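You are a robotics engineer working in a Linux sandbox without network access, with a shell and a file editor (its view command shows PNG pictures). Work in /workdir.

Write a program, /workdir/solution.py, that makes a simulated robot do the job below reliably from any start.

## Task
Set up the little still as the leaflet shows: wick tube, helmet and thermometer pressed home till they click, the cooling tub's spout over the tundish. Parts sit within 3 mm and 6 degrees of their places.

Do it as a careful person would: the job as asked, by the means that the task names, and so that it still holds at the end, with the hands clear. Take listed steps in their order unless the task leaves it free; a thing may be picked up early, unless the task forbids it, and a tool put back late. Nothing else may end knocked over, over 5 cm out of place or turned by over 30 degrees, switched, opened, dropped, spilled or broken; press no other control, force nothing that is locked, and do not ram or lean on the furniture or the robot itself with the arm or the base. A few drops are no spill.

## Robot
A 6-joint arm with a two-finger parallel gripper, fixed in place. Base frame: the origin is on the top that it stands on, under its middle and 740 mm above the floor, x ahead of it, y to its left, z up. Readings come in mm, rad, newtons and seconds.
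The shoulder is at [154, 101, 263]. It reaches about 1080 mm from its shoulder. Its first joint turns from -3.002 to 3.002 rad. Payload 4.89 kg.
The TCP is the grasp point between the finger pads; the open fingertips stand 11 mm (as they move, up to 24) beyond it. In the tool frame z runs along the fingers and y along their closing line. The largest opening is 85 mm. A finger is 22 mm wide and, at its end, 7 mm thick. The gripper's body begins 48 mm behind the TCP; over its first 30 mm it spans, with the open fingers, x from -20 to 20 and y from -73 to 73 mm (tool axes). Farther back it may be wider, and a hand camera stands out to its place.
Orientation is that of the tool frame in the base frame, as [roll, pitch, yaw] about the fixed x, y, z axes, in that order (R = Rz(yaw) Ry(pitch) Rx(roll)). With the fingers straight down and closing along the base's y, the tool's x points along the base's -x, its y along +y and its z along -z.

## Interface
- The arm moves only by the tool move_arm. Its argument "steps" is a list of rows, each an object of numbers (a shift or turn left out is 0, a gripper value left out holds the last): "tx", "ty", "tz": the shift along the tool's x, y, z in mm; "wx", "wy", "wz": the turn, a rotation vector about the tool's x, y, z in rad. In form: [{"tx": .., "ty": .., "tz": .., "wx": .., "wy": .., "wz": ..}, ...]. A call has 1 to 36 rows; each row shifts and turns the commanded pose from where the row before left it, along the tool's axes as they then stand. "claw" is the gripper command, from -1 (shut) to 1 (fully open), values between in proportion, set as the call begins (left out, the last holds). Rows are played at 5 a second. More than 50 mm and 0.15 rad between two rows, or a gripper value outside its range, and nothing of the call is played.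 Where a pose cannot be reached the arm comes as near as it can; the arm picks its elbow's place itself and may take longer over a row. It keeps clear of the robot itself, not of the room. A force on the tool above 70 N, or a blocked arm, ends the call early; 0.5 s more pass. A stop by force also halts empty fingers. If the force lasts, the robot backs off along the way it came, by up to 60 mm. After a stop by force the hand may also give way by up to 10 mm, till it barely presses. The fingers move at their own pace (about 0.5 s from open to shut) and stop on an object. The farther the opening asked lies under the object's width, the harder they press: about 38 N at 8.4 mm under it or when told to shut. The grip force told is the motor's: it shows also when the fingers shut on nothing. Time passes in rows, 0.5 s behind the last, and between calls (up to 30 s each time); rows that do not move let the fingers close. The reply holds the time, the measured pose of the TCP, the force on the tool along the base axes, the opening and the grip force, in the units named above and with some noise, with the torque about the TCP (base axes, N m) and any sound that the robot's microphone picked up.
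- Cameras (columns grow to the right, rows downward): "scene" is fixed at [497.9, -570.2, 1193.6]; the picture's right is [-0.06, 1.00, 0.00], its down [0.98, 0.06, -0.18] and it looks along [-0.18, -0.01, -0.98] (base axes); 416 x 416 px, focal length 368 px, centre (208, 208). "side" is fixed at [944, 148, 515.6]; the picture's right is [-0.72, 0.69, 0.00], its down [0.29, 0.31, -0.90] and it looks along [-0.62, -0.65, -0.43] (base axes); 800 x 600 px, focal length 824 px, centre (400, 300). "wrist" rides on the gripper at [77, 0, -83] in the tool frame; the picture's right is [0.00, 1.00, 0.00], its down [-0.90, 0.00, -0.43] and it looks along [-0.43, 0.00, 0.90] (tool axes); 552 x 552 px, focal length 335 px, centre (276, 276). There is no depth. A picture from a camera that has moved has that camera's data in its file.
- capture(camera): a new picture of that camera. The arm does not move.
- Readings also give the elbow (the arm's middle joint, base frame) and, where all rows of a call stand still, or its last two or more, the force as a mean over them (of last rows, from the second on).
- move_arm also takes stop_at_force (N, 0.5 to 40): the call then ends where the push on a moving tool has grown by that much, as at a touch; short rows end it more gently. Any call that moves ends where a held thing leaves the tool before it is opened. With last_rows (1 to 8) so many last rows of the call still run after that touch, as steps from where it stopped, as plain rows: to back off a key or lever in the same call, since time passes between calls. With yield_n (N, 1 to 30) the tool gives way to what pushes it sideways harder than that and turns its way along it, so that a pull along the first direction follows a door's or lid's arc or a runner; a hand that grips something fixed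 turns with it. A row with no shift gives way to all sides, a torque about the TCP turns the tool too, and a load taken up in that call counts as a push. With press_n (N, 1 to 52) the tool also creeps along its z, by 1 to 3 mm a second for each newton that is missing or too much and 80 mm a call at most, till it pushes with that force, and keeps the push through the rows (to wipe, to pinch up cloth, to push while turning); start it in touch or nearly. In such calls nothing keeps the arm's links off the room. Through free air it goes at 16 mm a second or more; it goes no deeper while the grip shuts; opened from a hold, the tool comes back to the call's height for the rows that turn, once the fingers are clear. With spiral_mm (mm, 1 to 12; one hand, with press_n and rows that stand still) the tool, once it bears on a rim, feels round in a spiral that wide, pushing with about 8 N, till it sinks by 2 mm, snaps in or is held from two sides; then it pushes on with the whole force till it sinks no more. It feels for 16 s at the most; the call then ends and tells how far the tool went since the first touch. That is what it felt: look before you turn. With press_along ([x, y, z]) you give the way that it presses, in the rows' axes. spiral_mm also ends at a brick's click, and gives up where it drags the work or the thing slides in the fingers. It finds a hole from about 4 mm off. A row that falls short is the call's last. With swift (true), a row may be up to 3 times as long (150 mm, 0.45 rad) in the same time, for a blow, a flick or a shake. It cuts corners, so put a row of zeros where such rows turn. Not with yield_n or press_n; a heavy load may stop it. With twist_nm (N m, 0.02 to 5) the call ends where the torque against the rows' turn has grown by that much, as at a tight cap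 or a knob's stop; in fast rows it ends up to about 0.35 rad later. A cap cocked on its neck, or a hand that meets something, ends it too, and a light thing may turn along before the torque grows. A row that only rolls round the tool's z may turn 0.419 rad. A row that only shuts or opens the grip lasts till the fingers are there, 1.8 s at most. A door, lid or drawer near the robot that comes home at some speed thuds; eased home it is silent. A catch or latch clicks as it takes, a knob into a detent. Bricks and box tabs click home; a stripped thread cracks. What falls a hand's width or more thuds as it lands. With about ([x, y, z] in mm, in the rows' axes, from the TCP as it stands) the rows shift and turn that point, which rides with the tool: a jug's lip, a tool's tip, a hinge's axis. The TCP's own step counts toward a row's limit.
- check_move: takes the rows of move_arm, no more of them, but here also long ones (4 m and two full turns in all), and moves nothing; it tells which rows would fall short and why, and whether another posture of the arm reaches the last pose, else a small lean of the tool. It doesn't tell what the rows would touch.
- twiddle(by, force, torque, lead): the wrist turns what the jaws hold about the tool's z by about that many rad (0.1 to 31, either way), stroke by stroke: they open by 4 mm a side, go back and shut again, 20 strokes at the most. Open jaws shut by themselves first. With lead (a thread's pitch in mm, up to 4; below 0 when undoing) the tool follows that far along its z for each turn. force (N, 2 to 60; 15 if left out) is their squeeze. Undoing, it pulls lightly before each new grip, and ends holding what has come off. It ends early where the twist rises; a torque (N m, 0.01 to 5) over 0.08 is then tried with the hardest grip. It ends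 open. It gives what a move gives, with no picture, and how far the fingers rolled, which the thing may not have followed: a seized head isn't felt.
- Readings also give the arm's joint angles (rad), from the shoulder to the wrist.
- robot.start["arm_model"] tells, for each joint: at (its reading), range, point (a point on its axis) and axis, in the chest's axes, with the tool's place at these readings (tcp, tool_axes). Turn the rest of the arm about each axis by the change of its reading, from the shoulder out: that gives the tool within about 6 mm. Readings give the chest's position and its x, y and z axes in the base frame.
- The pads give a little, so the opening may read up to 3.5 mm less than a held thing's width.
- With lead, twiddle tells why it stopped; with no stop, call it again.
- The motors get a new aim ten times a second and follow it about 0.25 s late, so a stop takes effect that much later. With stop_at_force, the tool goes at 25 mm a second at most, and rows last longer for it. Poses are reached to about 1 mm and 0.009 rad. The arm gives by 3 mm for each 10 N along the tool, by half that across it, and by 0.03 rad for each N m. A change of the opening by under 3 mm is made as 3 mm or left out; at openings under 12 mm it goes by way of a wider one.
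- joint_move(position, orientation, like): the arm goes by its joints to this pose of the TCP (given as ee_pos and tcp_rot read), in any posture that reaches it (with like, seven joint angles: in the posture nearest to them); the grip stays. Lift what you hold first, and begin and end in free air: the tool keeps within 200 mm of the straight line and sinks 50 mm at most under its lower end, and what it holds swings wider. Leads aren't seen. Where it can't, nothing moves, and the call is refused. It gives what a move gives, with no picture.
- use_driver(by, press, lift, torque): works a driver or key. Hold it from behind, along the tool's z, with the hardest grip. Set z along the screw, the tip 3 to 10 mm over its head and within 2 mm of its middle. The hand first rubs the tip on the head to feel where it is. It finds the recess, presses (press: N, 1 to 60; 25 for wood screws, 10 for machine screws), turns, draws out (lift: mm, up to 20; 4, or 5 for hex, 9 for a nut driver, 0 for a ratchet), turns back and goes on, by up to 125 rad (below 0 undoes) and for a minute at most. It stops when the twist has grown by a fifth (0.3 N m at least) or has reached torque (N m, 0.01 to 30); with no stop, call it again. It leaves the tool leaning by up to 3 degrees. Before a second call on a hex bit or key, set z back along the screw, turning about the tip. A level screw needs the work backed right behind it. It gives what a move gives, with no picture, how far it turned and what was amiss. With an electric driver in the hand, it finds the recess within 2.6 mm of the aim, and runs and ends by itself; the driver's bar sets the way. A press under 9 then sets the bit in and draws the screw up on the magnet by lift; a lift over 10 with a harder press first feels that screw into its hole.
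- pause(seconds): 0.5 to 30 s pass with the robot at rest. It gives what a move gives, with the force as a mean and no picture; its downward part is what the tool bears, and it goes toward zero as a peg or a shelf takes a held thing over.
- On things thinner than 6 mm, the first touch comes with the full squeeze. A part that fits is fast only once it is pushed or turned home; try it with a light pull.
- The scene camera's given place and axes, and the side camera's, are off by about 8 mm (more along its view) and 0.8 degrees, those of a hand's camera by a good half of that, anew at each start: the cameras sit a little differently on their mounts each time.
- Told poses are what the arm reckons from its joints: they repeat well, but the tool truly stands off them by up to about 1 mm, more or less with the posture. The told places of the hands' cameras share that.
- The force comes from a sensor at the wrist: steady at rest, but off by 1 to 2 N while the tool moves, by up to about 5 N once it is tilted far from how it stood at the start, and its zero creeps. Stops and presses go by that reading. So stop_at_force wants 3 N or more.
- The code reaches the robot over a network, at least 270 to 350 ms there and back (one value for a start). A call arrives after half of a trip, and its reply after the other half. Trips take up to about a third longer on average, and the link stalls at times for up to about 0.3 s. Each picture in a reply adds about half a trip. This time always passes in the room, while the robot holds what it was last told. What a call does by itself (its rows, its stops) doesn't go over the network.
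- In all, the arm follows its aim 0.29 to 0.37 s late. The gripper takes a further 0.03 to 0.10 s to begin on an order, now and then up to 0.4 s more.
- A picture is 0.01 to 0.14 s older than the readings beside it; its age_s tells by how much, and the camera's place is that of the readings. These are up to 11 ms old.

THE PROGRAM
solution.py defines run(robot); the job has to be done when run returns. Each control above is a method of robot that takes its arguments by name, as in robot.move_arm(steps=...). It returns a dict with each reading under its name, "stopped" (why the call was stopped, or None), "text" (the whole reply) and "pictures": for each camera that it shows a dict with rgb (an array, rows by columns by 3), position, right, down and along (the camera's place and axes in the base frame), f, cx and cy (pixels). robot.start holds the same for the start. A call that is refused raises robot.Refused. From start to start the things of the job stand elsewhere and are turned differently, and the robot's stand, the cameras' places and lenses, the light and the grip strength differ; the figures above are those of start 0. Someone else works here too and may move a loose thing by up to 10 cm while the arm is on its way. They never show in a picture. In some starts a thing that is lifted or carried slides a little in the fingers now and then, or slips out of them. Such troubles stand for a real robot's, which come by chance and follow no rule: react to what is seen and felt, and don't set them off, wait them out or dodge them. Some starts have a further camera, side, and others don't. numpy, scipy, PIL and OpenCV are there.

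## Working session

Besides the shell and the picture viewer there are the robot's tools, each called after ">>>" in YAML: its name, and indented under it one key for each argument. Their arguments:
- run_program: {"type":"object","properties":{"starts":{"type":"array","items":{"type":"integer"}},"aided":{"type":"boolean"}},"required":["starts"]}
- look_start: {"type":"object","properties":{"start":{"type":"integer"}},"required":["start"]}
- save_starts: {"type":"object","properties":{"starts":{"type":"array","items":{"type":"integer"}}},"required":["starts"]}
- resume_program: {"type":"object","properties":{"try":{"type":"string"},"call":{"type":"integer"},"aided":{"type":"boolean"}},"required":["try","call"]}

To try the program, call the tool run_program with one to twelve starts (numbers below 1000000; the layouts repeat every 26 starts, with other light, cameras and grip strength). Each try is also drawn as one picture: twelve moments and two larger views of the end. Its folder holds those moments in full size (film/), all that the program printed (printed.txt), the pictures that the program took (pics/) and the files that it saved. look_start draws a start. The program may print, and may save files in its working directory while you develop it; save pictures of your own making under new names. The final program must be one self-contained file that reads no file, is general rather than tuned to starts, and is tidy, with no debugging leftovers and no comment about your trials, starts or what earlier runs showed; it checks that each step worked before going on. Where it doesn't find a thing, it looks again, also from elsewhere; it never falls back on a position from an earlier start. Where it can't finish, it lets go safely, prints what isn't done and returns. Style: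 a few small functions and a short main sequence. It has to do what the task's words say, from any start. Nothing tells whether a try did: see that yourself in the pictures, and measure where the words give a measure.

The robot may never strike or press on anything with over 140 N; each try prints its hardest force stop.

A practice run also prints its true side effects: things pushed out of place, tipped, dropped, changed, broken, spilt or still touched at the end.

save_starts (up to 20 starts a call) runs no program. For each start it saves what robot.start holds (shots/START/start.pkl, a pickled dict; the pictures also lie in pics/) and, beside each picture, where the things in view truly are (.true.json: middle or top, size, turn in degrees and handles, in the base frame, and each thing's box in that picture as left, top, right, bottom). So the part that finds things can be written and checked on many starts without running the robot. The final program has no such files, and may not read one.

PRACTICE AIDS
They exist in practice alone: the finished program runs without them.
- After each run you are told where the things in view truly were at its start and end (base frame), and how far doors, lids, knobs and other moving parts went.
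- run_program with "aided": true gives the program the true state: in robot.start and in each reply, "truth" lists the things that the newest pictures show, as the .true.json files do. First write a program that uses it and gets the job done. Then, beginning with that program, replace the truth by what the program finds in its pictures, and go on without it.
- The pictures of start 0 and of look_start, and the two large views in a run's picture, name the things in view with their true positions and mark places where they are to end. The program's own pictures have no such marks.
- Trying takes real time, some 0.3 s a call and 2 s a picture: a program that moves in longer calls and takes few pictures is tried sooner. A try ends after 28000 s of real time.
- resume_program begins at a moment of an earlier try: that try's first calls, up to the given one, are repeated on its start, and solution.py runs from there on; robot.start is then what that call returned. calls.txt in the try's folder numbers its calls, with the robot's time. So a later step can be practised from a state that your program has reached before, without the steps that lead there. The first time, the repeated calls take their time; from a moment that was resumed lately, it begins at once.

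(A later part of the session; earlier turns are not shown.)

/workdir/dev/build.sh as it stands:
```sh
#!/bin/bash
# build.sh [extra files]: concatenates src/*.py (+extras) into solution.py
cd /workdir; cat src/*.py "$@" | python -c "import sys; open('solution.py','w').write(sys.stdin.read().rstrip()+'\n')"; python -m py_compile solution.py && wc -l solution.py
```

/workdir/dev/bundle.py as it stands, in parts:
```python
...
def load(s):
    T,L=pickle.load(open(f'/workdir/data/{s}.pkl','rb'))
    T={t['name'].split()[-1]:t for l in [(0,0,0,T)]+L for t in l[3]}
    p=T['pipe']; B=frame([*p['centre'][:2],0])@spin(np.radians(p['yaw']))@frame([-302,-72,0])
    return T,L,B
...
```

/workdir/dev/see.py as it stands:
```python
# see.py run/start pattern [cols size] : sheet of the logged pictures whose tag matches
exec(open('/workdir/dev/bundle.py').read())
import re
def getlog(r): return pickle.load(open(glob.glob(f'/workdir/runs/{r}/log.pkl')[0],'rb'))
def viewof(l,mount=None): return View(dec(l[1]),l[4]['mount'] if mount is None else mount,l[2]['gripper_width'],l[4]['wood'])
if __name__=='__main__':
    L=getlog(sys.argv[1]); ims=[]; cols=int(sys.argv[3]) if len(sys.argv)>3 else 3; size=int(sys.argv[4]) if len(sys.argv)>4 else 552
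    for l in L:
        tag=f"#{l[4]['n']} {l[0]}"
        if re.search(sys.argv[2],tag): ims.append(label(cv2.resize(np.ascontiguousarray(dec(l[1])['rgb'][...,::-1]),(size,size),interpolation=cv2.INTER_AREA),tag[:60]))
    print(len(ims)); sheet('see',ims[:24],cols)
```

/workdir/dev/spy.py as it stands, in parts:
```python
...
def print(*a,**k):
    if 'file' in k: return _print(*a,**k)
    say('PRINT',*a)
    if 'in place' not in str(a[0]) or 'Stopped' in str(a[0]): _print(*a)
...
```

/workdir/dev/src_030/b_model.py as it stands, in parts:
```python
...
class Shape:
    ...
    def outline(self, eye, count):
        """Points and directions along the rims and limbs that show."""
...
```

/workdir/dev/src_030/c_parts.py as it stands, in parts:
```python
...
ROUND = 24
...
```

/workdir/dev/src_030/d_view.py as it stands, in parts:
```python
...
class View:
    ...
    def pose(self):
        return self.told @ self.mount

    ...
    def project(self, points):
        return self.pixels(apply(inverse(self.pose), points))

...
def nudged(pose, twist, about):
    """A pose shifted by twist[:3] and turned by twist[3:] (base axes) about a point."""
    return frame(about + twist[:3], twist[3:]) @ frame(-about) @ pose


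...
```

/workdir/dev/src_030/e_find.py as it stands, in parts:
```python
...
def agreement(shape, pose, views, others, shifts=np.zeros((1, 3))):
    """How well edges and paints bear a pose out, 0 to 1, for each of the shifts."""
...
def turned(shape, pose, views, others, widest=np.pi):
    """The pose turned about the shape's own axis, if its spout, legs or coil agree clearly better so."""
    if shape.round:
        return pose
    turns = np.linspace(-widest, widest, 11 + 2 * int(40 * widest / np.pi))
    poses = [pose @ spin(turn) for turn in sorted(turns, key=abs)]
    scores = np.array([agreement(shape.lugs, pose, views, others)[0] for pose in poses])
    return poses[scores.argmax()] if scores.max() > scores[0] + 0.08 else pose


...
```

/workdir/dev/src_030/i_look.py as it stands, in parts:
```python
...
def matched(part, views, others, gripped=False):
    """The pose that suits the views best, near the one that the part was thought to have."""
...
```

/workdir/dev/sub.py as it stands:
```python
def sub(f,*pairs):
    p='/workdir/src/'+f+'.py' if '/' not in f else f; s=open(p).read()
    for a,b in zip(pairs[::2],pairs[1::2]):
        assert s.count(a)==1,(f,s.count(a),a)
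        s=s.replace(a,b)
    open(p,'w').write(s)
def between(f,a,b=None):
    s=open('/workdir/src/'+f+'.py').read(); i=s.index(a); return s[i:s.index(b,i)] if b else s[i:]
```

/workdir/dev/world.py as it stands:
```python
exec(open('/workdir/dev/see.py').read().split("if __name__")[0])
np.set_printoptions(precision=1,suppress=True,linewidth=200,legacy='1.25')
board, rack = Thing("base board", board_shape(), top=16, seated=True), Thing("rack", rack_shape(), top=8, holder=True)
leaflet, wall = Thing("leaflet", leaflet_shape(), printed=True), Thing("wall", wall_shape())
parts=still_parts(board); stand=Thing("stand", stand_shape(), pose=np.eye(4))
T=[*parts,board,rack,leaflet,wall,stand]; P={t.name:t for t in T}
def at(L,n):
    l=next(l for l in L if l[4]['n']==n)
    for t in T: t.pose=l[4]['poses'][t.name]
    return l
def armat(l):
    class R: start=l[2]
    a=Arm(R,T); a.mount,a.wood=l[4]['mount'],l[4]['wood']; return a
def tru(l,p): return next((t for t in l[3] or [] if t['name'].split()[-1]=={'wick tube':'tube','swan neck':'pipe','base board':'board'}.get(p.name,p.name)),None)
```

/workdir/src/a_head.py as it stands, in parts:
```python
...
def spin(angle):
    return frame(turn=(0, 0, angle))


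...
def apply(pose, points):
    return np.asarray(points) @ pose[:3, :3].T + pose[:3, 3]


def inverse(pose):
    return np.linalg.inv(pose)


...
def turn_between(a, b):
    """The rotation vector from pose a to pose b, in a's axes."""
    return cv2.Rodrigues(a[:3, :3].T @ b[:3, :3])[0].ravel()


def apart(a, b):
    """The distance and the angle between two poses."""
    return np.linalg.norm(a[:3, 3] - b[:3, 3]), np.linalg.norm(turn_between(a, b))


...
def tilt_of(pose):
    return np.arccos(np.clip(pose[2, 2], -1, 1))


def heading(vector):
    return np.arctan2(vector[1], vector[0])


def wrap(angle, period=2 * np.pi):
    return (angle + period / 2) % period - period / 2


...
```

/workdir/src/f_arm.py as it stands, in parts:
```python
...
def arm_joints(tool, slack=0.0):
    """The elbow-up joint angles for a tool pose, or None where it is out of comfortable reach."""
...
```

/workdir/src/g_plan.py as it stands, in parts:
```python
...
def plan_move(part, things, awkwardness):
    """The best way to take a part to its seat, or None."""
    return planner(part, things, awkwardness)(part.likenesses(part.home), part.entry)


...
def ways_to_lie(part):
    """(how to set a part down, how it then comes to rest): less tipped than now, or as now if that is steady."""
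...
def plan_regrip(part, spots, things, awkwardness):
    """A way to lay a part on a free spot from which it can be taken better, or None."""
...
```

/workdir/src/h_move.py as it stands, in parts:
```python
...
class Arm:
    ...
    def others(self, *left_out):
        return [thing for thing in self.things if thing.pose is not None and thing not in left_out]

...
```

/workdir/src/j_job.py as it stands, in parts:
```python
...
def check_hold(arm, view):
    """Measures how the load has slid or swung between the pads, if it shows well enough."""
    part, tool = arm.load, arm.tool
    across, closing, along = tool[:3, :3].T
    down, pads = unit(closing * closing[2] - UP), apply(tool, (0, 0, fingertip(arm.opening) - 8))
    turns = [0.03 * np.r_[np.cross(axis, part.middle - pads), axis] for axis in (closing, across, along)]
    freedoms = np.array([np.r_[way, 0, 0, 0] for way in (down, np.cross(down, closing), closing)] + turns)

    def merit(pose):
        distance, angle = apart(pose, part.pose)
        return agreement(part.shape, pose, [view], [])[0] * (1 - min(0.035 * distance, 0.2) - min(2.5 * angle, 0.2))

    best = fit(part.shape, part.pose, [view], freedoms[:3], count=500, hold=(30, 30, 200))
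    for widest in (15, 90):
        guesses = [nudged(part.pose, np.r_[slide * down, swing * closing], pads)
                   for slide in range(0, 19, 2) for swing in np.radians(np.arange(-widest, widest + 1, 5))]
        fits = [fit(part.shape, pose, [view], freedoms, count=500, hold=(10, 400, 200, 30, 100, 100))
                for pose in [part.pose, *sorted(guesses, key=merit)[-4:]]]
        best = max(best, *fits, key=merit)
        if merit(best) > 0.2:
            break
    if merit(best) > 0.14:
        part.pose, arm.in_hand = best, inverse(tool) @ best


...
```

```bash
cd /workdir && export OMP_NUM_THREADS=1 OPENBLAS_NUM_THREADS=1 && cat dev/ch.py | head -30; cat > /tmp/e4.py <<'EOF'
exec(open('/workdir/dev/sub.py').read())
sub('j_job',
'''        if merit(best) > 0.2:
            break
    if merit(best) > 0.14:
        part.pose, arm.in_hand = best, inverse(tool) @ best
''','''        if merit(best) > 0.2:
            part.pose = turned(part.shape, best, [view], [], 0.14) if part.fold == 1 else best
            arm.in_hand = inverse(tool) @ part.pose
            return
''')
EOF
python /tmp/e4.py; cat > /tmp/q6.py <<'EOF'
exec(open('/workdir/dev/world.py').read())
import glob
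for d in sorted(glob.glob('/workdir/runs/02[2789]*')+glob.glob('/workdir/runs/031*'))[int(sys.argv[1])::2]:
    try: L=getlog(d.split('/')[-1])
    except Exception: continue
    out=[]
    for l in L:
        if l[0].startswith(('tub:aim','swan neck:aim')):
            at(L,l[4]['n']); p=P[l[4]['load']]; arm=armat(l); arm.load=p; arm.opening=l[2]['gripper_width']; arm.in_hand=inverse(arm.tool)@p.pose; t=tru(l,p)
            if not t: continue
            ye=lambda q:np.degrees(wrap(heading(q[:3,0])-np.radians(t['yaw']-90*(p.name=='tub'))))
            y0=ye(p.pose); v=viewof(l); check_hold(arm,v)
            out.append(f"{p.name[:4]} {y0:5.1f} -> {ye(p.pose):5.1f} ({agreement(p.shape.lugs,p.pose,[v],[])[0]:.2f})")
    print(d.split('/')[-1],*out,sep=' | ',flush=True)
EOF
(timeout 550 python /tmp/q6.py 0 > /tmp/a0.txt 2>&1 &); timeout 550 python /tmp/q6.py 1 > /tmp/a1.txt 2>&1; sleep 5; cat /tmp/a0.txt /tmp/a1.txt | sort
```

```text
# ch.py runs... : check_hold on the logged carry views, against the truth
exec(open('/workdir/dev/world.py').read())
for r in sys.argv[1:]:
    L=getlog(r); out=[]
    for l in L:
        if 'aim' in l[0] and l[4]['load']:
            at(L,l[4]['n']); arm=armat(l); p=P[l[4]['load']]; arm.load=p; arm.opening=l[2]['gripper_width']; arm.in_hand=inverse(arm.tool)@p.pose
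            b=p.pose; t=tru(l,p); check_hold(arm,viewof(l)); d,a=apart(b,p.pose)
            if t and (d>1.2 or a>0.035 or abs(np.degrees(tilt_of(p.pose))-t['tilt'])>2.5 or abs(p.middle[2]-t['centre'][2])>1.6): out.append(f"{p.name[:5]} d{d:.1f} a{np.degrees(a):.0f} e{(p.middle-t['centre']).round(1)} t{np.degrees(tilt_of(p.pose)):.0f}/{t['tilt']}")
    print(r,' | '.join(out),flush=True)
022_start100 | tub  -0.3 ->  -0.3 (0.40) | swan  -0.1 ->  -0.5 (0.68)
022_start101 | tub  -0.2 ->   1.1 (0.41) | swan  -0.6 ->  -0.6 (0.66)
022_start81 | tub   0.1 ->   0.1 (0.49) | swan  -0.3 ->  -0.1 (0.58)
022_start82 | tub  -0.0 ->  -0.0 (0.43) | swan   0.2 ->   0.2 (0.61)
022_start86 | tub  -0.3 ->  -0.5 (0.40) | swan  -0.7 ->  -0.4 (0.70)
022_start90 | tub   0.4 ->  -1.1 (0.51) | swan   0.5 ->   0.5 (0.68)
022_start92 | tub  -0.5 ->   0.9 (0.48) | swan  -0.4 ->  -0.0 (0.68)
022_start93 | tub   0.6 ->  -0.7 (0.56) | swan  -0.3 ->  -0.3 (0.68)
022_start97 | tub   0.2 ->   0.2 (0.49) | swan   0.7 ->   0.7 (0.64)
027_start108
027_start109
027_start111 | tub  -0.5 ->  -0.5 (0.47) | swan  -0.1 ->  -0.1 (0.67)
027_start112 | tub  -0.3 ->  -0.2 (0.55) | swan   0.4 ->   0.4 (0.67)
027_start113
027_start114 | tub   0.3 ->   1.6 (0.49) | swan  -0.1 ->  -0.2 (0.75)
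027_start121 | tub   0.4 ->   0.4 (0.58) | swan   0.7 ->   0.6 (0.65)
027_start124 | tub   4.8 ->   0.8 (0.34) | tub   0.1 ->   0.0 (0.35) | swan   0.2 ->   0.5 (0.61)
027_start128 | tub  -0.2 ->   2.4 (0.38) | swan   0.6 ->   0.4 (0.59)
028_start108 | tub   5.7 ->   0.4 (0.41) | swan  -0.0 ->  -0.0 (0.64)
028_start109 | tub  -0.3 ->   1.0 (0.51) | swan   0.2 ->   0.4 (0.61)
028_start113
028_start124 | tub  -0.2 ->   1.1 (0.33) | swan   0.2 ->   0.2 (0.66)
029_start130 | tub   0.2 ->   0.3 (0.57) | swan  -0.7 ->  -0.6 (0.68)
029_start131 | tub   0.4 ->   0.5 (0.37) | swan   0.0 ->   0.4 (0.62)
029_start132 | tub   0.2 ->   0.2 (0.48) | swan   0.1 ->   0.3 (0.72)
029_start133 | tub   0.3 ->   0.3 (0.51) | swan  -0.2 ->   0.1 (0.64)
029_start136 | tub   0.3 ->  -1.1 (0.47) | swan  -0.0 ->  -0.0 (0.67)
029_start139 | tub  -0.2 ->  -0.2 (0.47) | swan  -0.5 ->  -0.3 (0.65)
029_start141 | tub   0.0 ->  -0.0 (0.38) | swan   0.1 ->  -0.1 (0.55)
029_start142 | tub   0.4 ->   1.7 (0.32) | swan  -0.1 ->   0.1 (0.67)
029_start143
031_start143 | tub   0.5 ->  -0.8 (0.47) | swan   0.6 ->   0.6 (0.68)
031_start144 | tub  -3.8 ->  -1.1 (0.38) | swan   0.1 ->   0.2 (0.60)
031_start146 | tub   0.1 ->   0.1 (0.46) | swan  -0.2 ->  -0.2 (0.63)
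031_start148 | tub  -0.8 ->  -0.8 (0.47) | swan   0.3 ->   0.3 (0.62)
031_start149 | tub   0.4 ->   0.5 (0.43) | swan   0.2 ->   0.4 (0.62)
031_start151
031_start152 | tub   3.9 ->   3.9 (0.24) | swan  -0.1 ->  -0.1 (0.73)
031_start153 | tub  -0.5 ->   0.8 (0.41) | swan   0.5 ->   0.5 (0.68)
031_start155 | tub  -0.2 ->  -0.2 (0.48) | swan   0.5 ->   0.6 (0.63)
```

```bash
cd /workdir && export OMP_NUM_THREADS=1 OPENBLAS_NUM_THREADS=1 && cat > /tmp/e5.py <<'EOF'
exec(open('/workdir/dev/sub.py').read())
sub('j_job',
'''            part.pose = turned(part.shape, best, [view], [], 0.14) if part.fold == 1 else best
            arm.in_hand = inverse(tool) @ part.pose
            return
''','''            part.pose, arm.in_hand = best, inverse(tool) @ best
            return
''',
'''        distance, angle = apart(pose, part.pose)
        return agreement''','''        distance, angle = apart(pose, part.pose)[0], np.linalg.norm(turn_between(part.pose, pose) * (1, 1, 0.2))
        return agreement''',
'''        guesses = [nudged(part.pose, np.r_[slide * down, swing * closing], pads)
                   for slide in range(0, 19, 2) for swing in np.radians(np.arange(-widest, widest + 1, 5))]
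''','''        guesses = [nudged(part.pose @ spin(roll), np.r_[slide * down, swing * closing], pads)
                   for slide in range(0, 19, 2) for swing in np.radians(np.arange(-widest, widest + 1, 5))
                   for roll in (np.linspace(-0.1, 0.1, 7) if part.fold < ROUND and not swing else [0])]
''')
EOF
python /tmp/e5.py; sed -i "s/('tub:aim','swan neck:aim')/('tub:aim','swan neck:aim','trivet:aim')/; s/(p.name=='tub'))))/(p.name=='tub')),2*np.pi\/p.fold))/; s/({agreement(p.shape.lugs,p.pose,\[v\],\[\])\[0\]:.2f})/z{p.middle[2]-t['centre'][2]:4.1f}/" /tmp/q6.py
(timeout 550 python /tmp/q6.py 0 > /tmp/a0.txt 2>&1 &); timeout 550 python /tmp/q6.py 1 > /tmp/a1.txt 2>&1; sleep 8; cat /tmp/a0.txt /tmp/a1.txt | sort | cut -c5-
```

```text
start100 | triv   0.4 ->   0.4 z 0.0 | tub  -0.3 ->  -0.3 z-0.1 | swan  -0.1 ->  -0.5 z 0.2
start101 | triv  -0.5 ->  -0.5 z 0.2 | tub  -0.2 ->   1.7 z-0.3 | swan  -0.6 ->  -0.6 z-0.8
start81 | triv  -0.3 ->  -0.3 z 0.0 | tub   0.1 ->   0.1 z-0.0 | swan  -0.3 ->  -0.1 z-0.3
start82 | triv  -0.2 ->  -0.2 z-0.1 | tub  -0.0 ->   0.1 z 0.9 | swan   0.2 ->   0.2 z-0.7
start86 | triv  -0.3 ->  -0.3 z 0.2 | tub  -0.3 ->  -0.5 z-0.0 | swan  -0.7 ->  -0.4 z-0.9
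start90 | triv   0.3 ->   0.3 z-0.5 | tub   0.4 ->   2.3 z-0.1 | swan   0.5 ->   0.5 z-0.7
start92 | triv   0.2 ->  -0.1 z-1.1 | tub  -0.5 ->  -0.5 z-0.5 | swan  -0.4 ->  -0.0 z-0.5
start93 | triv  -4.2 ->  -4.1 z-1.6 | tub   0.6 ->   2.5 z-0.0 | swan  -0.3 ->  -0.3 z 0.4
start97 | triv   0.0 ->   0.4 z-0.2 | tub   0.2 ->   0.2 z 0.5 | swan   0.7 ->   0.7 z-0.6
start108 | triv   0.3 ->   0.3 z 0.3
start109
start111 | triv   0.1 ->   0.1 z-0.3 | tub  -0.5 ->  -0.5 z 0.4 | swan  -0.1 ->  -0.1 z-0.3
start112 | triv  -0.0 ->  -0.0 z 0.2 | tub  -0.3 ->  -0.2 z-3.7 | swan   0.4 ->   0.4 z-1.4
start113
start114 | triv   0.5 ->   0.5 z-0.5 | tub   0.3 ->   0.3 z 1.0 | swan  -0.1 ->  -0.2 z-0.9
start121 | triv   0.3 ->   0.3 z 0.1 | tub   0.4 ->   0.4 z-0.2 | swan   0.7 ->   0.6 z-0.1
start124 | triv   0.4 ->   0.4 z-0.6 | tub   4.8 ->   2.9 z 2.5 | tub   0.1 ->   0.0 z-0.4 | swan   0.2 ->   0.5 z-0.7
start128 | triv  -0.3 ->  -0.1 z 0.1 | tub  -0.2 ->  -0.2 z 0.5 | swan   0.6 ->   0.4 z-0.4
start108 | triv  -0.5 ->  -0.4 z-1.1 | tub   5.7 ->   5.7 z-0.5 | swan  -0.0 ->  -0.2 z-0.5
start109 | triv   0.4 ->   0.2 z-0.0 | tub  -0.3 ->  -0.3 z 0.1 | swan   0.2 ->   0.4 z-0.3
start113
start124 | triv  -0.4 ->  -0.5 z-0.3 | tub  -0.2 ->  -0.2 z 0.5 | swan   0.2 ->   0.2 z-0.6
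start130 | triv  -0.7 ->  -0.5 z 0.0 | tub   0.2 ->   0.3 z-0.3 | swan  -0.7 ->  -0.6 z-2.0
start131 | triv   4.9 ->   8.9 z 0.3 | triv   0.2 ->   0.0 z 0.1 | tub   0.4 ->   0.5 z-0.1 | swan   0.0 ->   0.4 z-0.3
start132 | triv   0.8 ->   0.8 z 0.1 | tub   0.2 ->   5.9 z-0.2 | swan   0.1 ->   0.3 z-0.5
start133 | triv   0.2 ->   0.3 z-0.8 | tub   0.3 ->   2.3 z 0.2 | swan  -0.2 ->   0.1 z 0.2
start136 | triv   0.1 ->  -0.2 z 1.0 | tub   0.3 ->  -1.5 z-0.2 | swan  -0.0 ->  -0.0 z-0.2
start139 | triv  -0.4 ->  -0.4 z 0.5 | tub  -0.2 ->  -0.2 z-0.3 | swan  -0.5 ->  -0.3 z-0.3
start141 | triv   0.5 ->   0.5 z-0.6 | tub   0.0 ->  -0.0 z-0.1 | swan   0.1 ->  -0.1 z-0.1
start142 | triv   0.0 ->  -1.8 z-0.2 | tub   0.4 ->   2.2 z 0.2 | swan  -0.1 ->   0.1 z-0.4
start143
start143 | triv   0.5 ->   0.5 z-0.5 | tub   0.5 ->  -1.2 z-0.0 | swan   0.6 ->   0.6 z-0.4
start144 | triv  -0.1 ->  -0.1 z 0.4 | tub  -3.8 ->   1.9 z 2.6 | swan   0.1 ->   0.2 z-0.4
start146 | triv   0.0 ->  -0.4 z-0.4 | tub   0.1 ->   0.1 z 1.1 | swan  -0.2 ->  -0.2 z-0.7
start148 | triv  -0.0 ->  -0.1 z-2.0 | tub  -0.8 ->  -0.8 z 0.8 | swan   0.3 ->   0.3 z-0.0
start149 | triv  -0.6 ->  -0.6 z 2.5 | tub   0.4 ->   0.5 z-1.8 | swan   0.2 ->   0.4 z 0.1
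start151 | triv   2.9 ->   1.0 z-1.6
start152 | triv  -0.1 ->  -0.1 z-0.3 | tub   3.9 ->   3.9 z 2.8 | swan  -0.1 ->  -0.1 z-0.1
start153 | triv  -0.1 ->   0.1 z 0.6 | tub  -0.5 ->  -0.5 z-0.6 | swan   0.5 ->   0.5 z-0.5
start155 | triv   0.1 ->   1.9 z-2.8 | tub  -0.2 ->  -0.2 z-0.9 | swan   0.5 ->   0.6 z-0.6
```

```bash
cd /workdir && export OMP_NUM_THREADS=1 OPENBLAS_NUM_THREADS=1 && cat > /tmp/e6.py <<'EOF'
exec(open('/workdir/dev/sub.py').read())
sub('j_job',
'''        distance, angle = apart(pose, part.pose)[0], np.linalg.norm(turn_between(part.pose, pose) * (1, 1, 0.2))
''','''        distance, angle = apart(pose, part.pose)
''',
'''        guesses = [nudged(part.pose @ spin(roll), np.r_[slide * down, swing * closing], pads)
                   for slide in range(0, 19, 2) for swing in np.radians(np.arange(-widest, widest + 1, 5))
                   for roll in (np.linspace(-0.1, 0.1, 7) if part.fold < ROUND and not swing else [0])]
''','''        guesses = [nudged(part.pose, np.r_[slide * down, swing * closing], pads)
                   for slide in range(0, 19, 2) for swing in np.radians(np.arange(-widest, widest + 1, 5))]
''')
EOF
python /tmp/e6.py; cat > /tmp/q7.py <<'EOF'
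exec(open('/workdir/dev/world.py').read())
ims=[]; store=[]
import glob
for d in sorted(glob.glob('/workdir/runs/02[2789]*')+glob.glob('/workdir/runs/031*')):
    r=d.split('/')[-1]
    try: L=getlog(r)
    except Exception: continue
    store+=[(r,l) for l in L if l[0].startswith(('tub:aim','tub:take'))]
pickle.dump(store,open('/tmp/tubs.pkl','wb'))
for r in ('029_start132','022_start93','031_start152','028_start108'):
    l=next(l for q,l in store if q==r and 'aim' in l[0]); at([l],l[4]['n']); p=P['tub']; v=viewof(l); arm=armat(l); arm.load=p; arm.opening=l[2]['gripper_width']; arm.in_hand=inverse(arm.tool)@p.pose
    check_hold(arm,v)
    pts,_=v.outline(p.shape.lugs,p.pose,[],200); K=4
    im=cv2.resize(v.rgb,None,fx=K,fy=K,interpolation=cv2.INTER_CUBIC)
    for x,y in v.project(pts): cv2.circle(im,(int(K*(x+.5)),int(K*(y+.5))),1,(0,255,0),-1)
    c=(K*v.project(apply(p.pose,[(45,0,15)]))[0]).astype(int)
    ims.append(im[max(c[1]-260,0):,max(c[0]-170,0):][:520,:340])
    print(r,[round(float(agreement(p.shape.lugs,p.pose@spin(t),[v],[])[0]),2) for t in np.linspace(-.14,.14,29)])
cv2.imwrite('/workdir/view/q.png',np.hstack(ims)[...,::-1])
EOF
python /tmp/q7.py
```

```text
029_start132 [0.02, 0.06, 0.08, 0.14, 0.22, 0.23, 0.17, 0.16, 0.13, 0.08, 0.14, 0.14, 0.11, 0.23, 0.48, 0.52, 0.32, 0.19, 0.19, 0.21, 0.21, 0.2, 0.22, 0.25, 0.28, 0.23, 0.15, 0.11, 0.07]
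022_start93 [0.18, 0.24, 0.28, 0.22, 0.19, 0.24, 0.18, 0.13, 0.19, 0.19, 0.24, 0.49, 0.52, 0.22, 0.08, 0.17, 0.24, 0.2, 0.17, 0.19, 0.22, 0.25, 0.27, 0.2, 0.15, 0.12, 0.08, 0.05, 0.01]
031_start152 [0.1, 0.08, 0.1, 0.12, 0.12, 0.25, 0.38, 0.27, 0.1, 0.08, 0.15, 0.21, 0.21, 0.22, 0.24, 0.21, 0.2, 0.17, 0.09, 0.03, -0.02, -0.04, -0.06, -0.07, -0.08, -0.07, -0.07, -0.06, -0.05]
028_start108 [0.19, 0.18, 0.17, 0.32, 0.47, 0.34, 0.13, 0.1, 0.15, 0.13, 0.11, 0.13, 0.12, 0.15, 0.19, 0.15, 0.05, 0.04, 0.01, -0.01, -0.03, -0.05, -0.06, -0.05, -0.05, -0.04, -0.04, -0.03, -0.03]
```

View /workdir/view/q.png

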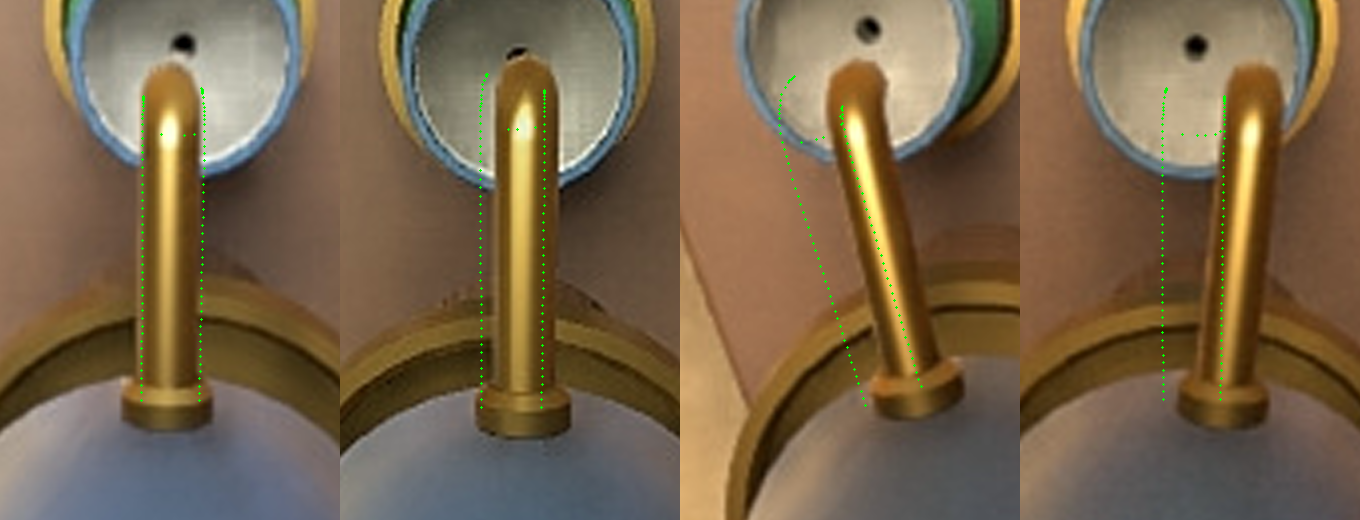

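```bash
cd /workdir && export OMP_NUM_THREADS=1 OPENBLAS_NUM_THREADS=1 && cat > /tmp/e7.py <<'EOF'
exec(open('/workdir/dev/sub.py').read())
sub('j_job',
'''            part.pose, arm.in_hand = best, inverse(tool) @ best
            return
''','''            part.pose = turned(part.shape, best, [view], [], 0.14) if part.fold == 1 else best
            arm.in_hand = inverse(tool) @ part.pose
            return
''')
sub('e_find','11 + 2 * int(40 * widest / np.pi)','29 + 2 * int(10 * widest)')
EOF
python /tmp/e7.py; cat > /tmp/q8.py <<'EOF'
exec(open('/workdir/dev/world.py').read())
out={}
for r,l in pickle.load(open('/tmp/tubs.pkl','rb')):
    at([l],l[4]['n']); p=P['tub']; t=tru(l,p)
    if not t or not l[4]['load']: continue
    ye=lambda q:np.degrees(wrap(heading(q[:3,0])-np.radians(t['yaw']-90)))
    v=viewof(l); arm=armat(l); arm.load=p; arm.opening=l[2]['gripper_width']; arm.in_hand=inverse(arm.tool)@p.pose; y0=ye(p.pose)
    if 'aim' in l[0]: check_hold(arm,v)
    else: p.pose=matched(p,[v],arm.others(p),True)
    out.setdefault(r[4:],[]).append(f"{l[0][4:7]} {y0:4.1f}>{ye(p.pose):4.1f}")
for r,o in out.items(): print(r,*o,end=' | ')
EOF
python /tmp/q8.py
```

```text
start100 tak  0.1> 0.1 aim -0.3>-0.3 | start101 tak -0.3>-0.0 aim -0.2> 1.4 | start81 tak  2.1>-0.2 aim  0.1> 0.1 | start82 tak  0.3> 0.4 aim -0.0> 0.5 | start86 tak  0.1> 0.2 aim -0.3>-1.1 | start90 tak  0.3> 0.4 aim  0.4>-0.8 | start92 tak -0.4> 0.2 aim -0.5> 0.6 | start93 tak  0.3> 0.3 aim  0.6>-1.0 | start97 tak -0.4>-0.2 aim  0.2> 0.2 | start111 tak  0.0> 0.1 aim -0.5> 0.0 | start112 tak  0.4> 0.1 aim -0.3>-0.2 | start114 tak -0.1>-0.1 aim  0.3> 1.9 | start121 tak -0.6>-0.3 aim  0.4> 0.4 | start124 tak  0.5> 0.5 aim  4.8> 1.1 tak  0.7> 0.4 aim  0.1> 0.0 tak  0.5> 0.5 aim -0.2> 1.4 | start128 tak -0.9>-0.3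 aim -0.2> 3.0 | start108 tak  6.1> 0.3 aim  5.7>-0.1 | start109 tak  0.4> 0.4 aim -0.3> 0.8 | start130 tak  0.1> 0.2 aim  0.2> 0.3 | start131 tak  0.3> 0.2 aim  0.4> 0.5 | start132 tak  0.5> 0.5 aim  0.2> 0.2 | start133 tak -0.1> 0.0 aim  0.3> 0.3 | start136 tak  0.4> 0.0 aim  0.3>-1.3 | start139 tak -0.5>-0.5 aim -0.2>-0.2 | start141 tak  2.8>-0.1 aim  0.0>-0.0 | start142 tak  0.3> 0.4 aim  0.4> 2.5 | start143 tak  0.7> 0.9 aim  0.5>-1.1 | start144 tak -0.5>-0.3 aim -3.8>-0.6 | start146 tak  0.1> 0.1 aim  0.1> 0.1 | start148 tak  0.3> 0.3 tak -90.2>-89.9 tak -89.7>-90.1 aim -0.8>-0.8 | start149 tak -0.5>-0.1 aim  0.4> 0.5 | start152 tak  0.1> 0.1 aim  3.9>-0.4 | start153 tak -0.1> 0.1 aim -0.5> 1.1 | start155 tak -0.2> 0.2 aim -0.2>-0.2 | 
```

```bash
cd /workdir && export OMP_NUM_THREADS=1 OPENBLAS_NUM_THREADS=1 && cat > /tmp/e8.py <<'EOF'
exec(open('/workdir/dev/sub.py').read())
sub('j_job',
'''            part.pose = turned(part.shape, best, [view], [], 0.14) if part.fold == 1 else best
''','''            rolled = turned(part.shape, best, [view], [], 0.14) if part.fold == 1 else best
            part.pose = rolled if apart(rolled, best)[1] > 0.045 else best
''')
EOF
python /tmp/e8.py; cat > /tmp/q9.py <<'EOF'
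exec(open('/workdir/dev/world.py').read())
import glob,time
np.set_printoptions(precision=2)
# re-plan every logged pick of a tipped part
for d in sorted(glob.glob('/workdir/runs/02[2789]*')+glob.glob('/workdir/runs/031*'))[int(sys.argv[1])::2]:
    r=d.split('/')[-1]
    try: L=getlog(r)
    except Exception: continue
    last=''
    for l in L:
        nm=l[0].split(':')[0]
        if ':take<move_home' in l[0] and last!=l[0] and tilt_of(l[4]['poses'][nm])>0.1:
            at(L,l[4]['n']); p=P[nm]
            for t in T: t.seated=t.name in l[4]['seated']
            arm=armat(l); pl=plan_move(p,arm.others(p),arm.awkwardness)
            print(r[4:],nm,round(np.degrees(tilt_of(p.pose))),pl and (round(pl.cost,1),round(np.degrees(np.pi-tilt_of(pl.drop))),arm_joints(pl.drop)[3:]),flush=True)
        last=l[0]
EOF
(timeout 570 python /tmp/q9.py 0 > /tmp/a0.txt 2>&1 &); timeout 570 python /tmp/q9.py 1 > /tmp/a1.txt 2>&1; sleep 5; cat /tmp/a0.txt /tmp/a1.txt | sort | sed 's/array//; s/start//' | paste - - | cut -c1-190
```

```text
130 wick tube 48 (13.6, 15, ([2.61, 1.35, 2.18]))	131 trivet 8 (1.0, 0, ([2.3 , 1.57, 1.23]))
131 wick tube 48 (13.3, 15, ([ 2.77,  1.4 , -0.68]))	133 worm 30 (5.9, 30, ([ 1.55,  1.6 , -0.05]))
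144 worm 90 (20.3, 90, ([ 0.72,  2.07, -0.  ]))	148 tub 89 (12.0, 15, ([ 2.01,  1.47, -2.75]))
151 trivet 87 (7.5, 45, ([ 1.71,  2.16, -0.73]))	152 worm 90 (15.6, 90, ([ 0.53,  2.07, -0.  ]))
152 worm 90 (16.1, 90, ([ 0.53,  2.07, -0.  ]))	153 thermometer 90 None
153 thermometer 90 None	153 thermometer 90 None
153 trivet 79 (8.7, 45, ([ 1.32,  1.8 , -0.23]))	153 tundish 60 (10.8, 45, ([1.87, 2.15, 2.43]))
155 worm 90 (10.5, 60, ([ 1.16,  2.06, -0.31]))	
```

```bash
cd /workdir && export OMP_NUM_THREADS=1 OPENBLAS_NUM_THREADS=1 && cat > /tmp/q10.py <<'EOF'
exec(open('/workdir/dev/world.py').read())
import time
np.set_printoptions(precision=2)
L=getlog('031_start153')
l0=next(l for l in L if 'take' in l[0]); at(L,l0[4]['n'])
places=[p.foot for p in parts]+[board.pose[:3,3]]
spots=np.array([a+s*(b-a) for a,b in itertools.permutations(places,2) for s in (0,.25,.5)])
for n in (650,682):
    l=at(L,n); p=parts[-1]
    for t in T: t.seated=t.name in l[4]['seated']
    arm=armat(l); t0=time.time()
    pl=plan_regrip(p,spots,arm.others(p),arm.awkwardness)
    print(n,np.degrees(tilt_of(p.pose)),pl and (pl.cost,np.degrees(np.pi-tilt_of(pl.pick)),np.degrees(np.pi-tilt_of(pl.drop)),pl.drop[:3,3],np.degrees(tilt_of(pl.drop@inverse(pl.pick)@p.pose))),time.time()-t0)
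    print([(round(np.degrees(tilt_of(a))),round(np.degrees(tilt_of(b)))) for a,b in ways_to_lie(p)])
EOF
python /tmp/q10.py
```

```text
650 179.83360266257134 (26.02848979525839, 15.122510891783135, 67.6089381214324, array([ 479.08, -462.57,   25.78]), 97.40282517223994) 17.56320071220398
[(0, 0), (48, 48), (90, 90), (180, 180), (34, 48), (57, 48), (97, 90)]
682 89.91178487169071 (7.010357185052342, 30.093946576207877, 29.999999999999993, array([ 486.31, -453.6 ,   30.33]), 90.0) 7.986197471618652
[(90, 90), (48, 48), (0, 0), (34, 48), (57, 48)]
```

```bash
cd /workdir && cp -r src dev/src_034 && dev/build.sh dev/spy.py && python dev/lint.py solution.py | head -3
```

```text
2258 solution.py
unused local slab outline
unused local threefold radius
unused local likenesses pose
```

>>> run_program:
  starts: [159,160,163,164,166,170,178,179,180]
  aided: true

```text
start 159: the program ran to its end; ended at 2048 s after 765 calls; force stops 0; side effects: none; picture: runs/034_start159/film.png
truly, at the start (base frame, mm): spirit burner middle [497.0, -784.0, 16.0], turned -130.0 degrees; iron trivet middle [270.0, -975.0, 35.0], turned -59.0 degrees; copper boiler middle [304.0, -807.0, 36.0], turned -85.0 degrees; mash sieve middle [402.0, -662.0, 16.0], turned 1.0 degrees; sample flask middle [398.0, -90.0, 22.0], turned -21.0 degrees; enamel tundish middle [391.0, -373.0, 16.0], turned 35.0 degrees; cooling tub middle [479.0, -533.0, 34.0], turned 122.0 degrees; copper worm middle [228.0, -383.0, 37.0], turned -139.0 degrees; swan neck pipe middle [230.0, -251.0, 53.0], turned 90.0 degrees; brass wick tube middle [412.0, -153.0, 10.0], turned -15.0 degrees; copper helmet middle [457.0, -913.0, 35.0], turned 93.0 degrees; still thermometer middle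 [473.0, -342.0, 12.0], turned 16.0 degrees
truly, at the end (base frame, mm): spirit burner middle [290.0, -630.0, 32.0], turned -144.0 degrees; iron trivet middle [290.0, -629.0, 51.0], turned -30.0 degrees; copper boiler middle [290.0, -628.0, 116.0], turned -82.0 degrees; sample flask middle [350.0, -470.0, 38.0], turned -40.0 degrees; enamel tundish middle [350.0, -470.0, 62.0], turned 36.0 degrees; cooling tub middle [468.0, -628.0, 22.0], turned -41.0 degrees; copper worm middle [228.0, -383.0, 37.0], turned -139.0 degrees; swan neck pipe middle [230.0, -251.0, 53.0], turned 90.0 degrees; brass wick tube middle [290.0, -630.0, 52.0], turned -60.0 degrees; copper helmet middle [290.0, -628.0, 177.0], turned 87.0 degrees; still thermometer middle [473.0, -342.0, 12.0], turned 16.0 degrees
boiler: it slipped out of the fingers
tub: it slipped out of the fingers
tub: it has moved
tub: it has moved
tub: it has moved
tub: it has moved
tub: it has moved
tub: it has moved
tub: it has moved
tub: it has moved
tub: it has moved
tub: it has moved
tub: it slipped out of the fingers
Stopped, as the tub could not be put in place. Not done: tub, worm, swan neck, thermometer.

start 160: the program ran to its end; ended at 1792 s after 737 calls; force stops 0; side effects: none; picture: runs/034_start160/film.png
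truly, at the start (base frame, mm): spirit burner middle [487.0, -757.0, 16.0], turned 10.0 degrees; iron trivet middle [375.0, -822.0, 35.0], turned -11.0 degrees; copper boiler middle [234.0, -859.0, 36.0], turned -73.0 degrees; mash sieve middle [407.0, -480.0, 16.0], turned 111.0 degrees; sample flask middle [456.0, -267.0, 22.0], turned -1.0 degrees; enamel tundish middle [433.0, -368.0, 16.0], turned -139.0 degrees; cooling tub middle [407.0, -39.0, 34.0], turned 154.0 degrees; copper worm middle [360.0, -303.0, 20.0], turned -171.0 degrees; swan neck pipe middle [229.0, -201.0, 53.0], turned 90.0 degrees; brass wick tube middle [480.0, -537.0, 10.0], turned 96.0 degrees; copper helmet middle [469.0, -609.0, 35.0], turned -14.0 degrees; still thermometer middle [382.0, -277.0, 9.0], turned -163.0 degrees
truly, at the end (base frame, mm): spirit burner middle [291.0, -580.0, 32.0], turned -4.0 degrees; iron trivet middle [290.0, -580.0, 51.0], turned -151.0 degrees; copper boiler middle [290.0, -580.0, 116.0], turned -83.0 degrees; mash sieve middle [290.0, -581.0, 149.0], turned 138.0 degrees; sample flask middle [350.0, -420.0, 38.0], turned -30.0 degrees; enamel tundish middle [350.0, -420.0, 62.0], turned -140.0 degrees; cooling tub middle [306.0, -419.0, 126.0], turned 90.0 degrees; copper worm middle [288.0, -420.0, 138.0], turned -54.0 degrees; swan neck pipe middle [290.0, -501.0, 206.0], turned 91.0 degrees; brass wick tube middle [291.0, -580.0, 52.0], turned 150.0 degrees; copper helmet middle [290.0, -580.0, 177.0], turned 6.0 degrees; still thermometer middle [290.0, -580.0, 252.0], turned 155.0 degrees
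wick tube: something has been moved
trivet: it slipped out of the fingers
boiler: it has moved
worm: it slipped out of the fingers

start 163: the program ran to its end; ended at 1207 s after 602 calls; force stops 0; side effects: none; picture: runs/034_start163/film.png
truly, at the start (base frame, mm): spirit burner middle [463.0, -551.0, 16.0], turned 67.0 degrees; iron trivet middle [331.0, -945.0, 35.0], turned 108.0 degrees; copper boiler middle [363.0, -784.0, 36.0], turned 49.0 degrees; mash sieve middle [478.0, -817.0, 16.0], turned -119.0 degrees; sample flask middle [428.0, -420.0, 22.0], turned 72.0 degrees; enamel tundish middle [173.0, -408.0, 16.0], turned -4.0 degrees; cooling tub middle [425.0, -285.0, 34.0], turned -96.0 degrees; copper worm middle [357.0, -286.0, 20.0], turned 65.0 degrees; swan neck pipe middle [230.0, -201.0, 53.0], turned 90.0 degrees; brass wick tube middle [171.0, -541.0, 10.0], turned -14.0 degrees; copper helmet middle [221.0, -780.0, 35.0], turned -143.0 degrees; still thermometer middle [351.0, -130.0, 12.0], turned 128.0 degrees; leaflet middle [45.0, -823.0, 133.0], turned 92.0 degrees
truly, at the end (base frame, mm): spirit burner middle [289.0, -579.0, 32.0], turned 53.0 degrees; iron trivet middle [289.0, -580.0, 51.0], turned 90.0 degrees; copper boiler middle [289.0, -580.0, 116.0], turned 50.0 degrees; mash sieve middle [289.0, -579.0, 149.0], turned -156.0 degrees; sample flask middle [350.0, -421.0, 38.0], turned 99.0 degrees; enamel tundish middle [350.0, -421.0, 62.0], turned 35.0 degrees; cooling tub middle [307.0, -419.0, 126.0], turned 90.0 degrees; copper worm middle [290.0, -419.0, 138.0], turned -91.0 degrees; swan neck pipe middle [290.0, -501.0, 206.0], turned 90.0 degrees; copper helmet middle [289.0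, -580.0, 177.0], turned -150.0 degrees; still thermometer middle [289.0, -580.0, 252.0], turned 170.0 degrees
sieve: something has been moved
helmet: it slipped out of the fingers

start 164: the program ran to its end; ended at 1778 s after 601 calls; force stops 0; side effects: none; picture: runs/034_start164/film.png
truly, at the start (base frame, mm): spirit burner middle [186.0, -636.0, 16.0], turned -70.0 degrees; iron trivet middle [240.0, -847.0, 35.0], turned -59.0 degrees; copper boiler middle [283.0, -696.0, 36.0], turned 93.0 degrees; mash sieve middle [448.0, -439.0, 16.0], turned -158.0 degrees; sample flask middle [378.0, -204.0, 22.0], turned -124.0 degrees; enamel tundish middle [225.0, -306.0, 10.0], turned -178.0 degrees; cooling tub middle [479.0, -283.0, 34.0], turned -21.0 degrees; copper worm middle [258.0, -191.0, 28.0], turned -80.0 degrees; swan neck pipe middle [230.0, -151.0, 53.0], turned 90.0 degrees; brass wick tube middle [506.0, -46.0, 10.0], turned -85.0 degrees; copper helmet middle [455.0, -622.0, 35.0], turned 178.0 degrees; still thermometer middle [215.0, -437.0, 9.0], turned -137.0 degrees
truly, at the end (base frame, mm): spirit burner middle [290.0, -530.0, 32.0], turned -55.0 degrees; iron trivet middle [240.0, -847.0, 35.0], turned -59.0 degrees; copper boiler middle [283.0, -696.0, 36.0], turned 93.0 degrees; mash sieve middle [448.0, -439.0, 16.0], turned -158.0 degrees; sample flask middle [378.0, -204.0, 22.0], turned -124.0 degrees; enamel tundish middle [225.0, -306.0, 10.0], turned -178.0 degrees; cooling tub middle [479.0, -283.0, 34.0], turned -21.0 degrees; copper worm middle [258.0, -191.0, 28.0], turned -80.0 degrees; swan neck pipe middle [230.0, -151.0, 53.0], turned 90.0 degrees; brass wick tube middle [481.0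, -283.0, 13.0], turned -110.0 degrees; copper helmet middle [455.0, -622.0, 35.0], turned 178.0 degrees; still thermometer middle [215.0, -437.0, 9.0], turned -137.0 degrees
wick tube: it slipped out of the fingers
Stopped, as the wick tube is nowhere in sight. Not done: wick tube, trivet, boiler, sieve, helmet, flask, tundish, tub, worm, swan neck, thermometer.

start 166: the program ran to its end; ended at 2591 s after 852 calls; force stops 0; side effects: lt helmet on the floor; picture: runs/034_start166/film.png
truly, at the start (base frame, mm): spirit burner middle [425.0, -457.0, 16.0], turned 50.0 degrees; iron trivet middle [390.0, -630.0, 35.0], turned -102.0 degrees; copper boiler middle [263.0, -935.0, 36.0], turned 15.0 degrees; mash sieve middle [420.0, -343.0, 16.0], turned 139.0 degrees; sample flask middle [403.0, -530.0, 22.0], turned -106.0 degrees; enamel tundish middle [400.0, -129.0, 16.0], turned 58.0 degrees; cooling tub middle [384.0, -261.0, 34.0], turned -84.0 degrees; copper worm middle [-1.0, -382.0, 42.0], turned 22.0 degrees; swan neck pipe middle [179.0, -201.0, 53.0], turned 90.0 degrees; brass wick tube middle [283.0, -186.0, 8.0], turned -88.0 degrees; copper helmet middle [451.0, -837.0, 35.0], turned -54.0 degrees; still thermometer middle [375.0, -45.0, 12.0], turned -67.0 degrees
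truly, at the end (base frame, mm): spirit burner middle [240.0, -580.0, 32.0], turned 34.0 degrees; iron trivet middle [240.0, -581.0, 51.0], turned -150.0 degrees; copper boiler middle [239.0, -581.0, 116.0], turned -75.0 degrees; mash sieve middle [239.0, -581.0, 149.0], turned 64.0 degrees; sample flask middle [403.0, -530.0, 22.0], turned -106.0 degrees; enamel tundish middle [400.0, -129.0, 16.0], turned 58.0 degrees; cooling tub middle [384.0, -261.0, 34.0], turned -84.0 degrees; copper worm middle [-1.0, -382.0, 42.0], turned 22.0 degrees; swan neck pipe middle [179.0, -201.0, 53.0], turned 90.0 degrees; brass wick tube middle [240.0, -580.0, 52.0], turned 48.0 degrees; copper helmet middle [1168.0, 400.0, -716.0], turned 123.0 degrees; still thermometer middle [375.0, -45.0, 12.0], turned -67.0 degrees
helmet: it slipped out of the fingers
Stopped, as the helmet is nowhere in sight. Not done: helmet, flask, tundish, tub, worm, swan neck, thermometer.

start 170: the program ran to its end; ended at 1215 s after 563 calls; force stops 0; side effects: none; picture: runs/034_start170/film.png
truly, at the start (base frame, mm): spirit burner middle [387.0, -760.0, 16.0], turned 61.0 degrees; iron trivet middle [383.0, -885.0, 35.0], turned 31.0 degrees; copper boiler middle [393.0, -609.0, 36.0], turned -100.0 degrees; mash sieve middle [515.0, -753.0, 16.0], turned -175.0 degrees; sample flask middle [431.0, -280.0, 22.0], turned 83.0 degrees; enamel tundish middle [279.0, -245.0, 16.0], turned 118.0 degrees; cooling tub middle [404.0, -176.0, 34.0], turned -165.0 degrees; copper worm middle [383.0, 22.0, 20.0], turned -97.0 degrees; swan neck pipe middle [229.0, -101.0, 53.0], turned 90.0 degrees; brass wick tube middle [201.0, -371.0, 10.0], turned 0.0 degrees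; copper helmet middle [261.0, -650.0, 35.0], turned -72.0 degrees; still thermometer middle [308.0, -68.0, 20.0], turned 64.0 degrees
truly, at the end (base frame, mm): spirit burner middle [289.0, -481.0, 32.0], turned 75.0 degrees; iron trivet middle [290.0, -480.0, 51.0], turned -30.0 degrees; copper boiler middle [290.0, -480.0, 116.0], turned -99.0 degrees; mash sieve middle [290.0, -480.0, 149.0], turned 172.0 degrees; sample flask middle [349.0, -320.0, 38.0], turned 172.0 degrees; enamel tundish middle [349.0, -320.0, 62.0], turned 26.0 degrees; cooling tub middle [307.0, -319.0, 126.0], turned 90.0 degrees; copper worm middle [290.0, -319.0, 138.0], turned 44.0 degrees; swan neck pipe middle [289.0, -401.0, 207.0], turned 90.0 degrees; brass wick tube middle [289.0, -481.0, 52.0], turned -60.0 degrees; copper helmet middle [290.0, -480.0, 177.0], turned -52.0 degrees; still thermometer middle [290.0, -480.0, 252.0], turned -55.0 degrees

start 178: the program ran to its end; ended at 4808 s after 1449 calls; force stops 1, the hardest at 76 N; side effects: lt helmet on the floor; picture: runs/034_start178/film.png
truly, at the start (base frame, mm): spirit burner middle [442.0, -588.0, 16.0], turned -71.0 degrees; iron trivet middle [255.0, -909.0, 35.0], turned -1.0 degrees; copper boiler middle [240.0, -738.0, 36.0], turned 66.0 degrees; mash sieve middle [440.0, -421.0, 16.0], turned -23.0 degrees; sample flask middle [280.0, -3.0, 22.0], turned 62.0 degrees; enamel tundish middle [394.0, -290.0, 16.0], turned -178.0 degrees; cooling tub middle [460.0, -200.0, 34.0], turned 27.0 degrees; copper worm middle [175.0, -415.0, 20.0], turned -93.0 degrees; swan neck pipe middle [230.0, -201.0, 53.0], turned 90.0 degrees; brass wick tube middle [384.0, -239.0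, 10.0], turned -128.0 degrees; copper helmet middle [372.0, -826.0, 35.0], turned -140.0 degrees; still thermometer middle [525.0, -514.0, 12.0], turned -157.0 degrees
truly, at the end (base frame, mm): spirit burner middle [290.0, -579.0, 32.0], turned -86.0 degrees; iron trivet middle [290.0, -579.0, 51.0], turned -30.0 degrees; copper boiler middle [290.0, -578.0, 116.0], turned 167.0 degrees; mash sieve middle [290.0, -578.0, 149.0], turned -39.0 degrees; sample flask middle [280.0, -3.0, 22.0], turned 62.0 degrees; enamel tundish middle [394.0, -290.0, 16.0], turned -178.0 degrees; cooling tub middle [460.0, -200.0, 34.0], turned 27.0 degrees; copper worm middle [175.0, -415.0, 20.0], turned -93.0 degrees; swan neck pipe middle [230.0, -201.0, 53.0], turned 90.0 degrees; copper helmet middle [482.0, -49.0, -716.0], turned -177.0 degrees; still thermometer middle [525.0, -514.0, 12.0], turned -157.0 degrees
trivet: the arm was stopped: stopped in row 2: the force on the tool passed its limit at 76 N (the readings are from after the stop); the commanded pose is now the measured one
trivet: it does not go into its seat
trivet: it slipped out of the fingers
boiler: it is not where it was
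Stopped, as the helmet is nowhere in sight. Not done: helmet, flask, tundish, tub, worm, swan neck, thermometer.

start 179: the program ran to its end; ended at 1327 s after 643 calls; force stops 0; side effects: none; picture: runs/034_start179/film.png
truly, at the start (base frame, mm): spirit burner middle [441.0, -755.0, 16.0], turned 95.0 degrees; iron trivet middle [274.0, -919.0, 35.0], turned 42.0 degrees; copper boiler middle [229.0, -692.0, 36.0], turned 46.0 degrees; mash sieve middle [496.0, -451.0, 16.0], turned 126.0 degrees; sample flask middle [499.0, -351.0, 22.0], turned 63.0 degrees; enamel tundish middle [285.0, -96.0, 24.0], turned -123.0 degrees; cooling tub middle [430.0, -211.0, 34.0], turned -53.0 degrees; copper worm middle [137.0, -344.0, 42.0], turned 8.0 degrees; swan neck pipe middle [230.0, -151.0, 53.0], turned 90.0 degrees; brass wick tube middle [194.0, -317.0, 10.0], turned -110.0 degrees; copper helmet middle [515.0, -556.0, 35.0], turned -154.0 degrees; still thermometer middle [182.0, -397.0, 12.0], turned -98.0 degrees
truly, at the end (base frame, mm): spirit burner middle [290.0, -529.0, 32.0], turned 80.0 degrees; iron trivet middle [290.0, -530.0, 51.0], turned -30.0 degrees; copper boiler middle [290.0, -531.0, 116.0], turned 61.0 degrees; mash sieve middle [290.0, -531.0, 149.0], turned 98.0 degrees; sample flask middle [350.0, -370.0, 38.0], turned 47.0 degrees; enamel tundish middle [350.0, -370.0, 62.0], turned -64.0 degrees; cooling tub middle [308.0, -370.0, 126.0], turned 90.0 degrees; copper worm middle [292.0, -370.0, 138.0], turned 36.0 degrees; swan neck pipe middle [291.0, -451.0, 206.0], turned 89.0 degrees; brass wick tube middle [290.0, -529.0, 52.0], turned -85.0 degrees; copper helmet middle [290.0, -531.0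, 177.0], turned -168.0 degrees; still thermometer middle [290.0, -531.0, 252.0], turned -155.0 degrees
trivet: something has been moved
sieve: it slipped out of the fingers

start 180: the program ran to its end; ended at 1313 s after 617 calls; force stops 0; side effects: none; picture: runs/034_start180/film.png
truly, at the start (base frame, mm): spirit burner middle [432.0, -631.0, 16.0], turned -136.0 degrees; iron trivet middle [236.0, -978.0, 35.0], turned -7.0 degrees; copper boiler middle [301.0, -803.0, 36.0], turned -154.0 degrees; mash sieve middle [485.0, -529.0, 16.0], turned 135.0 degrees; sample flask middle [412.0, -384.0, 22.0], turned -107.0 degrees; enamel tundish middle [44.0, -469.0, 16.0], turned -129.0 degrees; cooling tub middle [461.0, -198.0, 34.0], turned 41.0 degrees; copper worm middle [374.0, -247.0, 20.0], turned 77.0 degrees; swan neck pipe middle [229.0, -251.0, 53.0], turned 90.0 degrees; brass wick tube middle [187.0, -677.0, 10.0], turned -178.0 degrees; copper helmet middle [455.0, -900.0, 35.0], turned -162.0 degrees; still thermometer middle [34.0, -327.0, 12.0], turned 72.0 degrees; leaflet middle [39.0, -839.0, 133.0], turned 92.0 degrees
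truly, at the end (base frame, mm): spirit burner middle [290.0, -629.0, 32.0], turned -152.0 degrees; iron trivet middle [290.0, -630.0, 51.0], turned 90.0 degrees; copper boiler middle [290.0, -629.0, 116.0], turned -155.0 degrees; mash sieve middle [289.0, -628.0, 149.0], turned 104.0 degrees; sample flask middle [350.0, -470.0, 38.0], turned -151.0 degrees; enamel tundish middle [350.0, -470.0, 62.0], turned -121.0 degrees; cooling tub middle [307.0, -471.0, 126.0], turned 91.0 degrees; copper worm middle [289.0, -470.0, 138.0], turned 136.0 degrees; swan neck pipe middle [289.0, -549.0, 207.0], turned 90.0 degrees; brass wick tube middle [290.0, -629.0, 52.0], turned 168.0 degrees; copper helmet middle [290.0, -629.0, 177.0], turned -167.0 degrees; still thermometer middle [289.0, -628.0, 252.0], turned 161.0 degrees
trivet: it does not sit right
```

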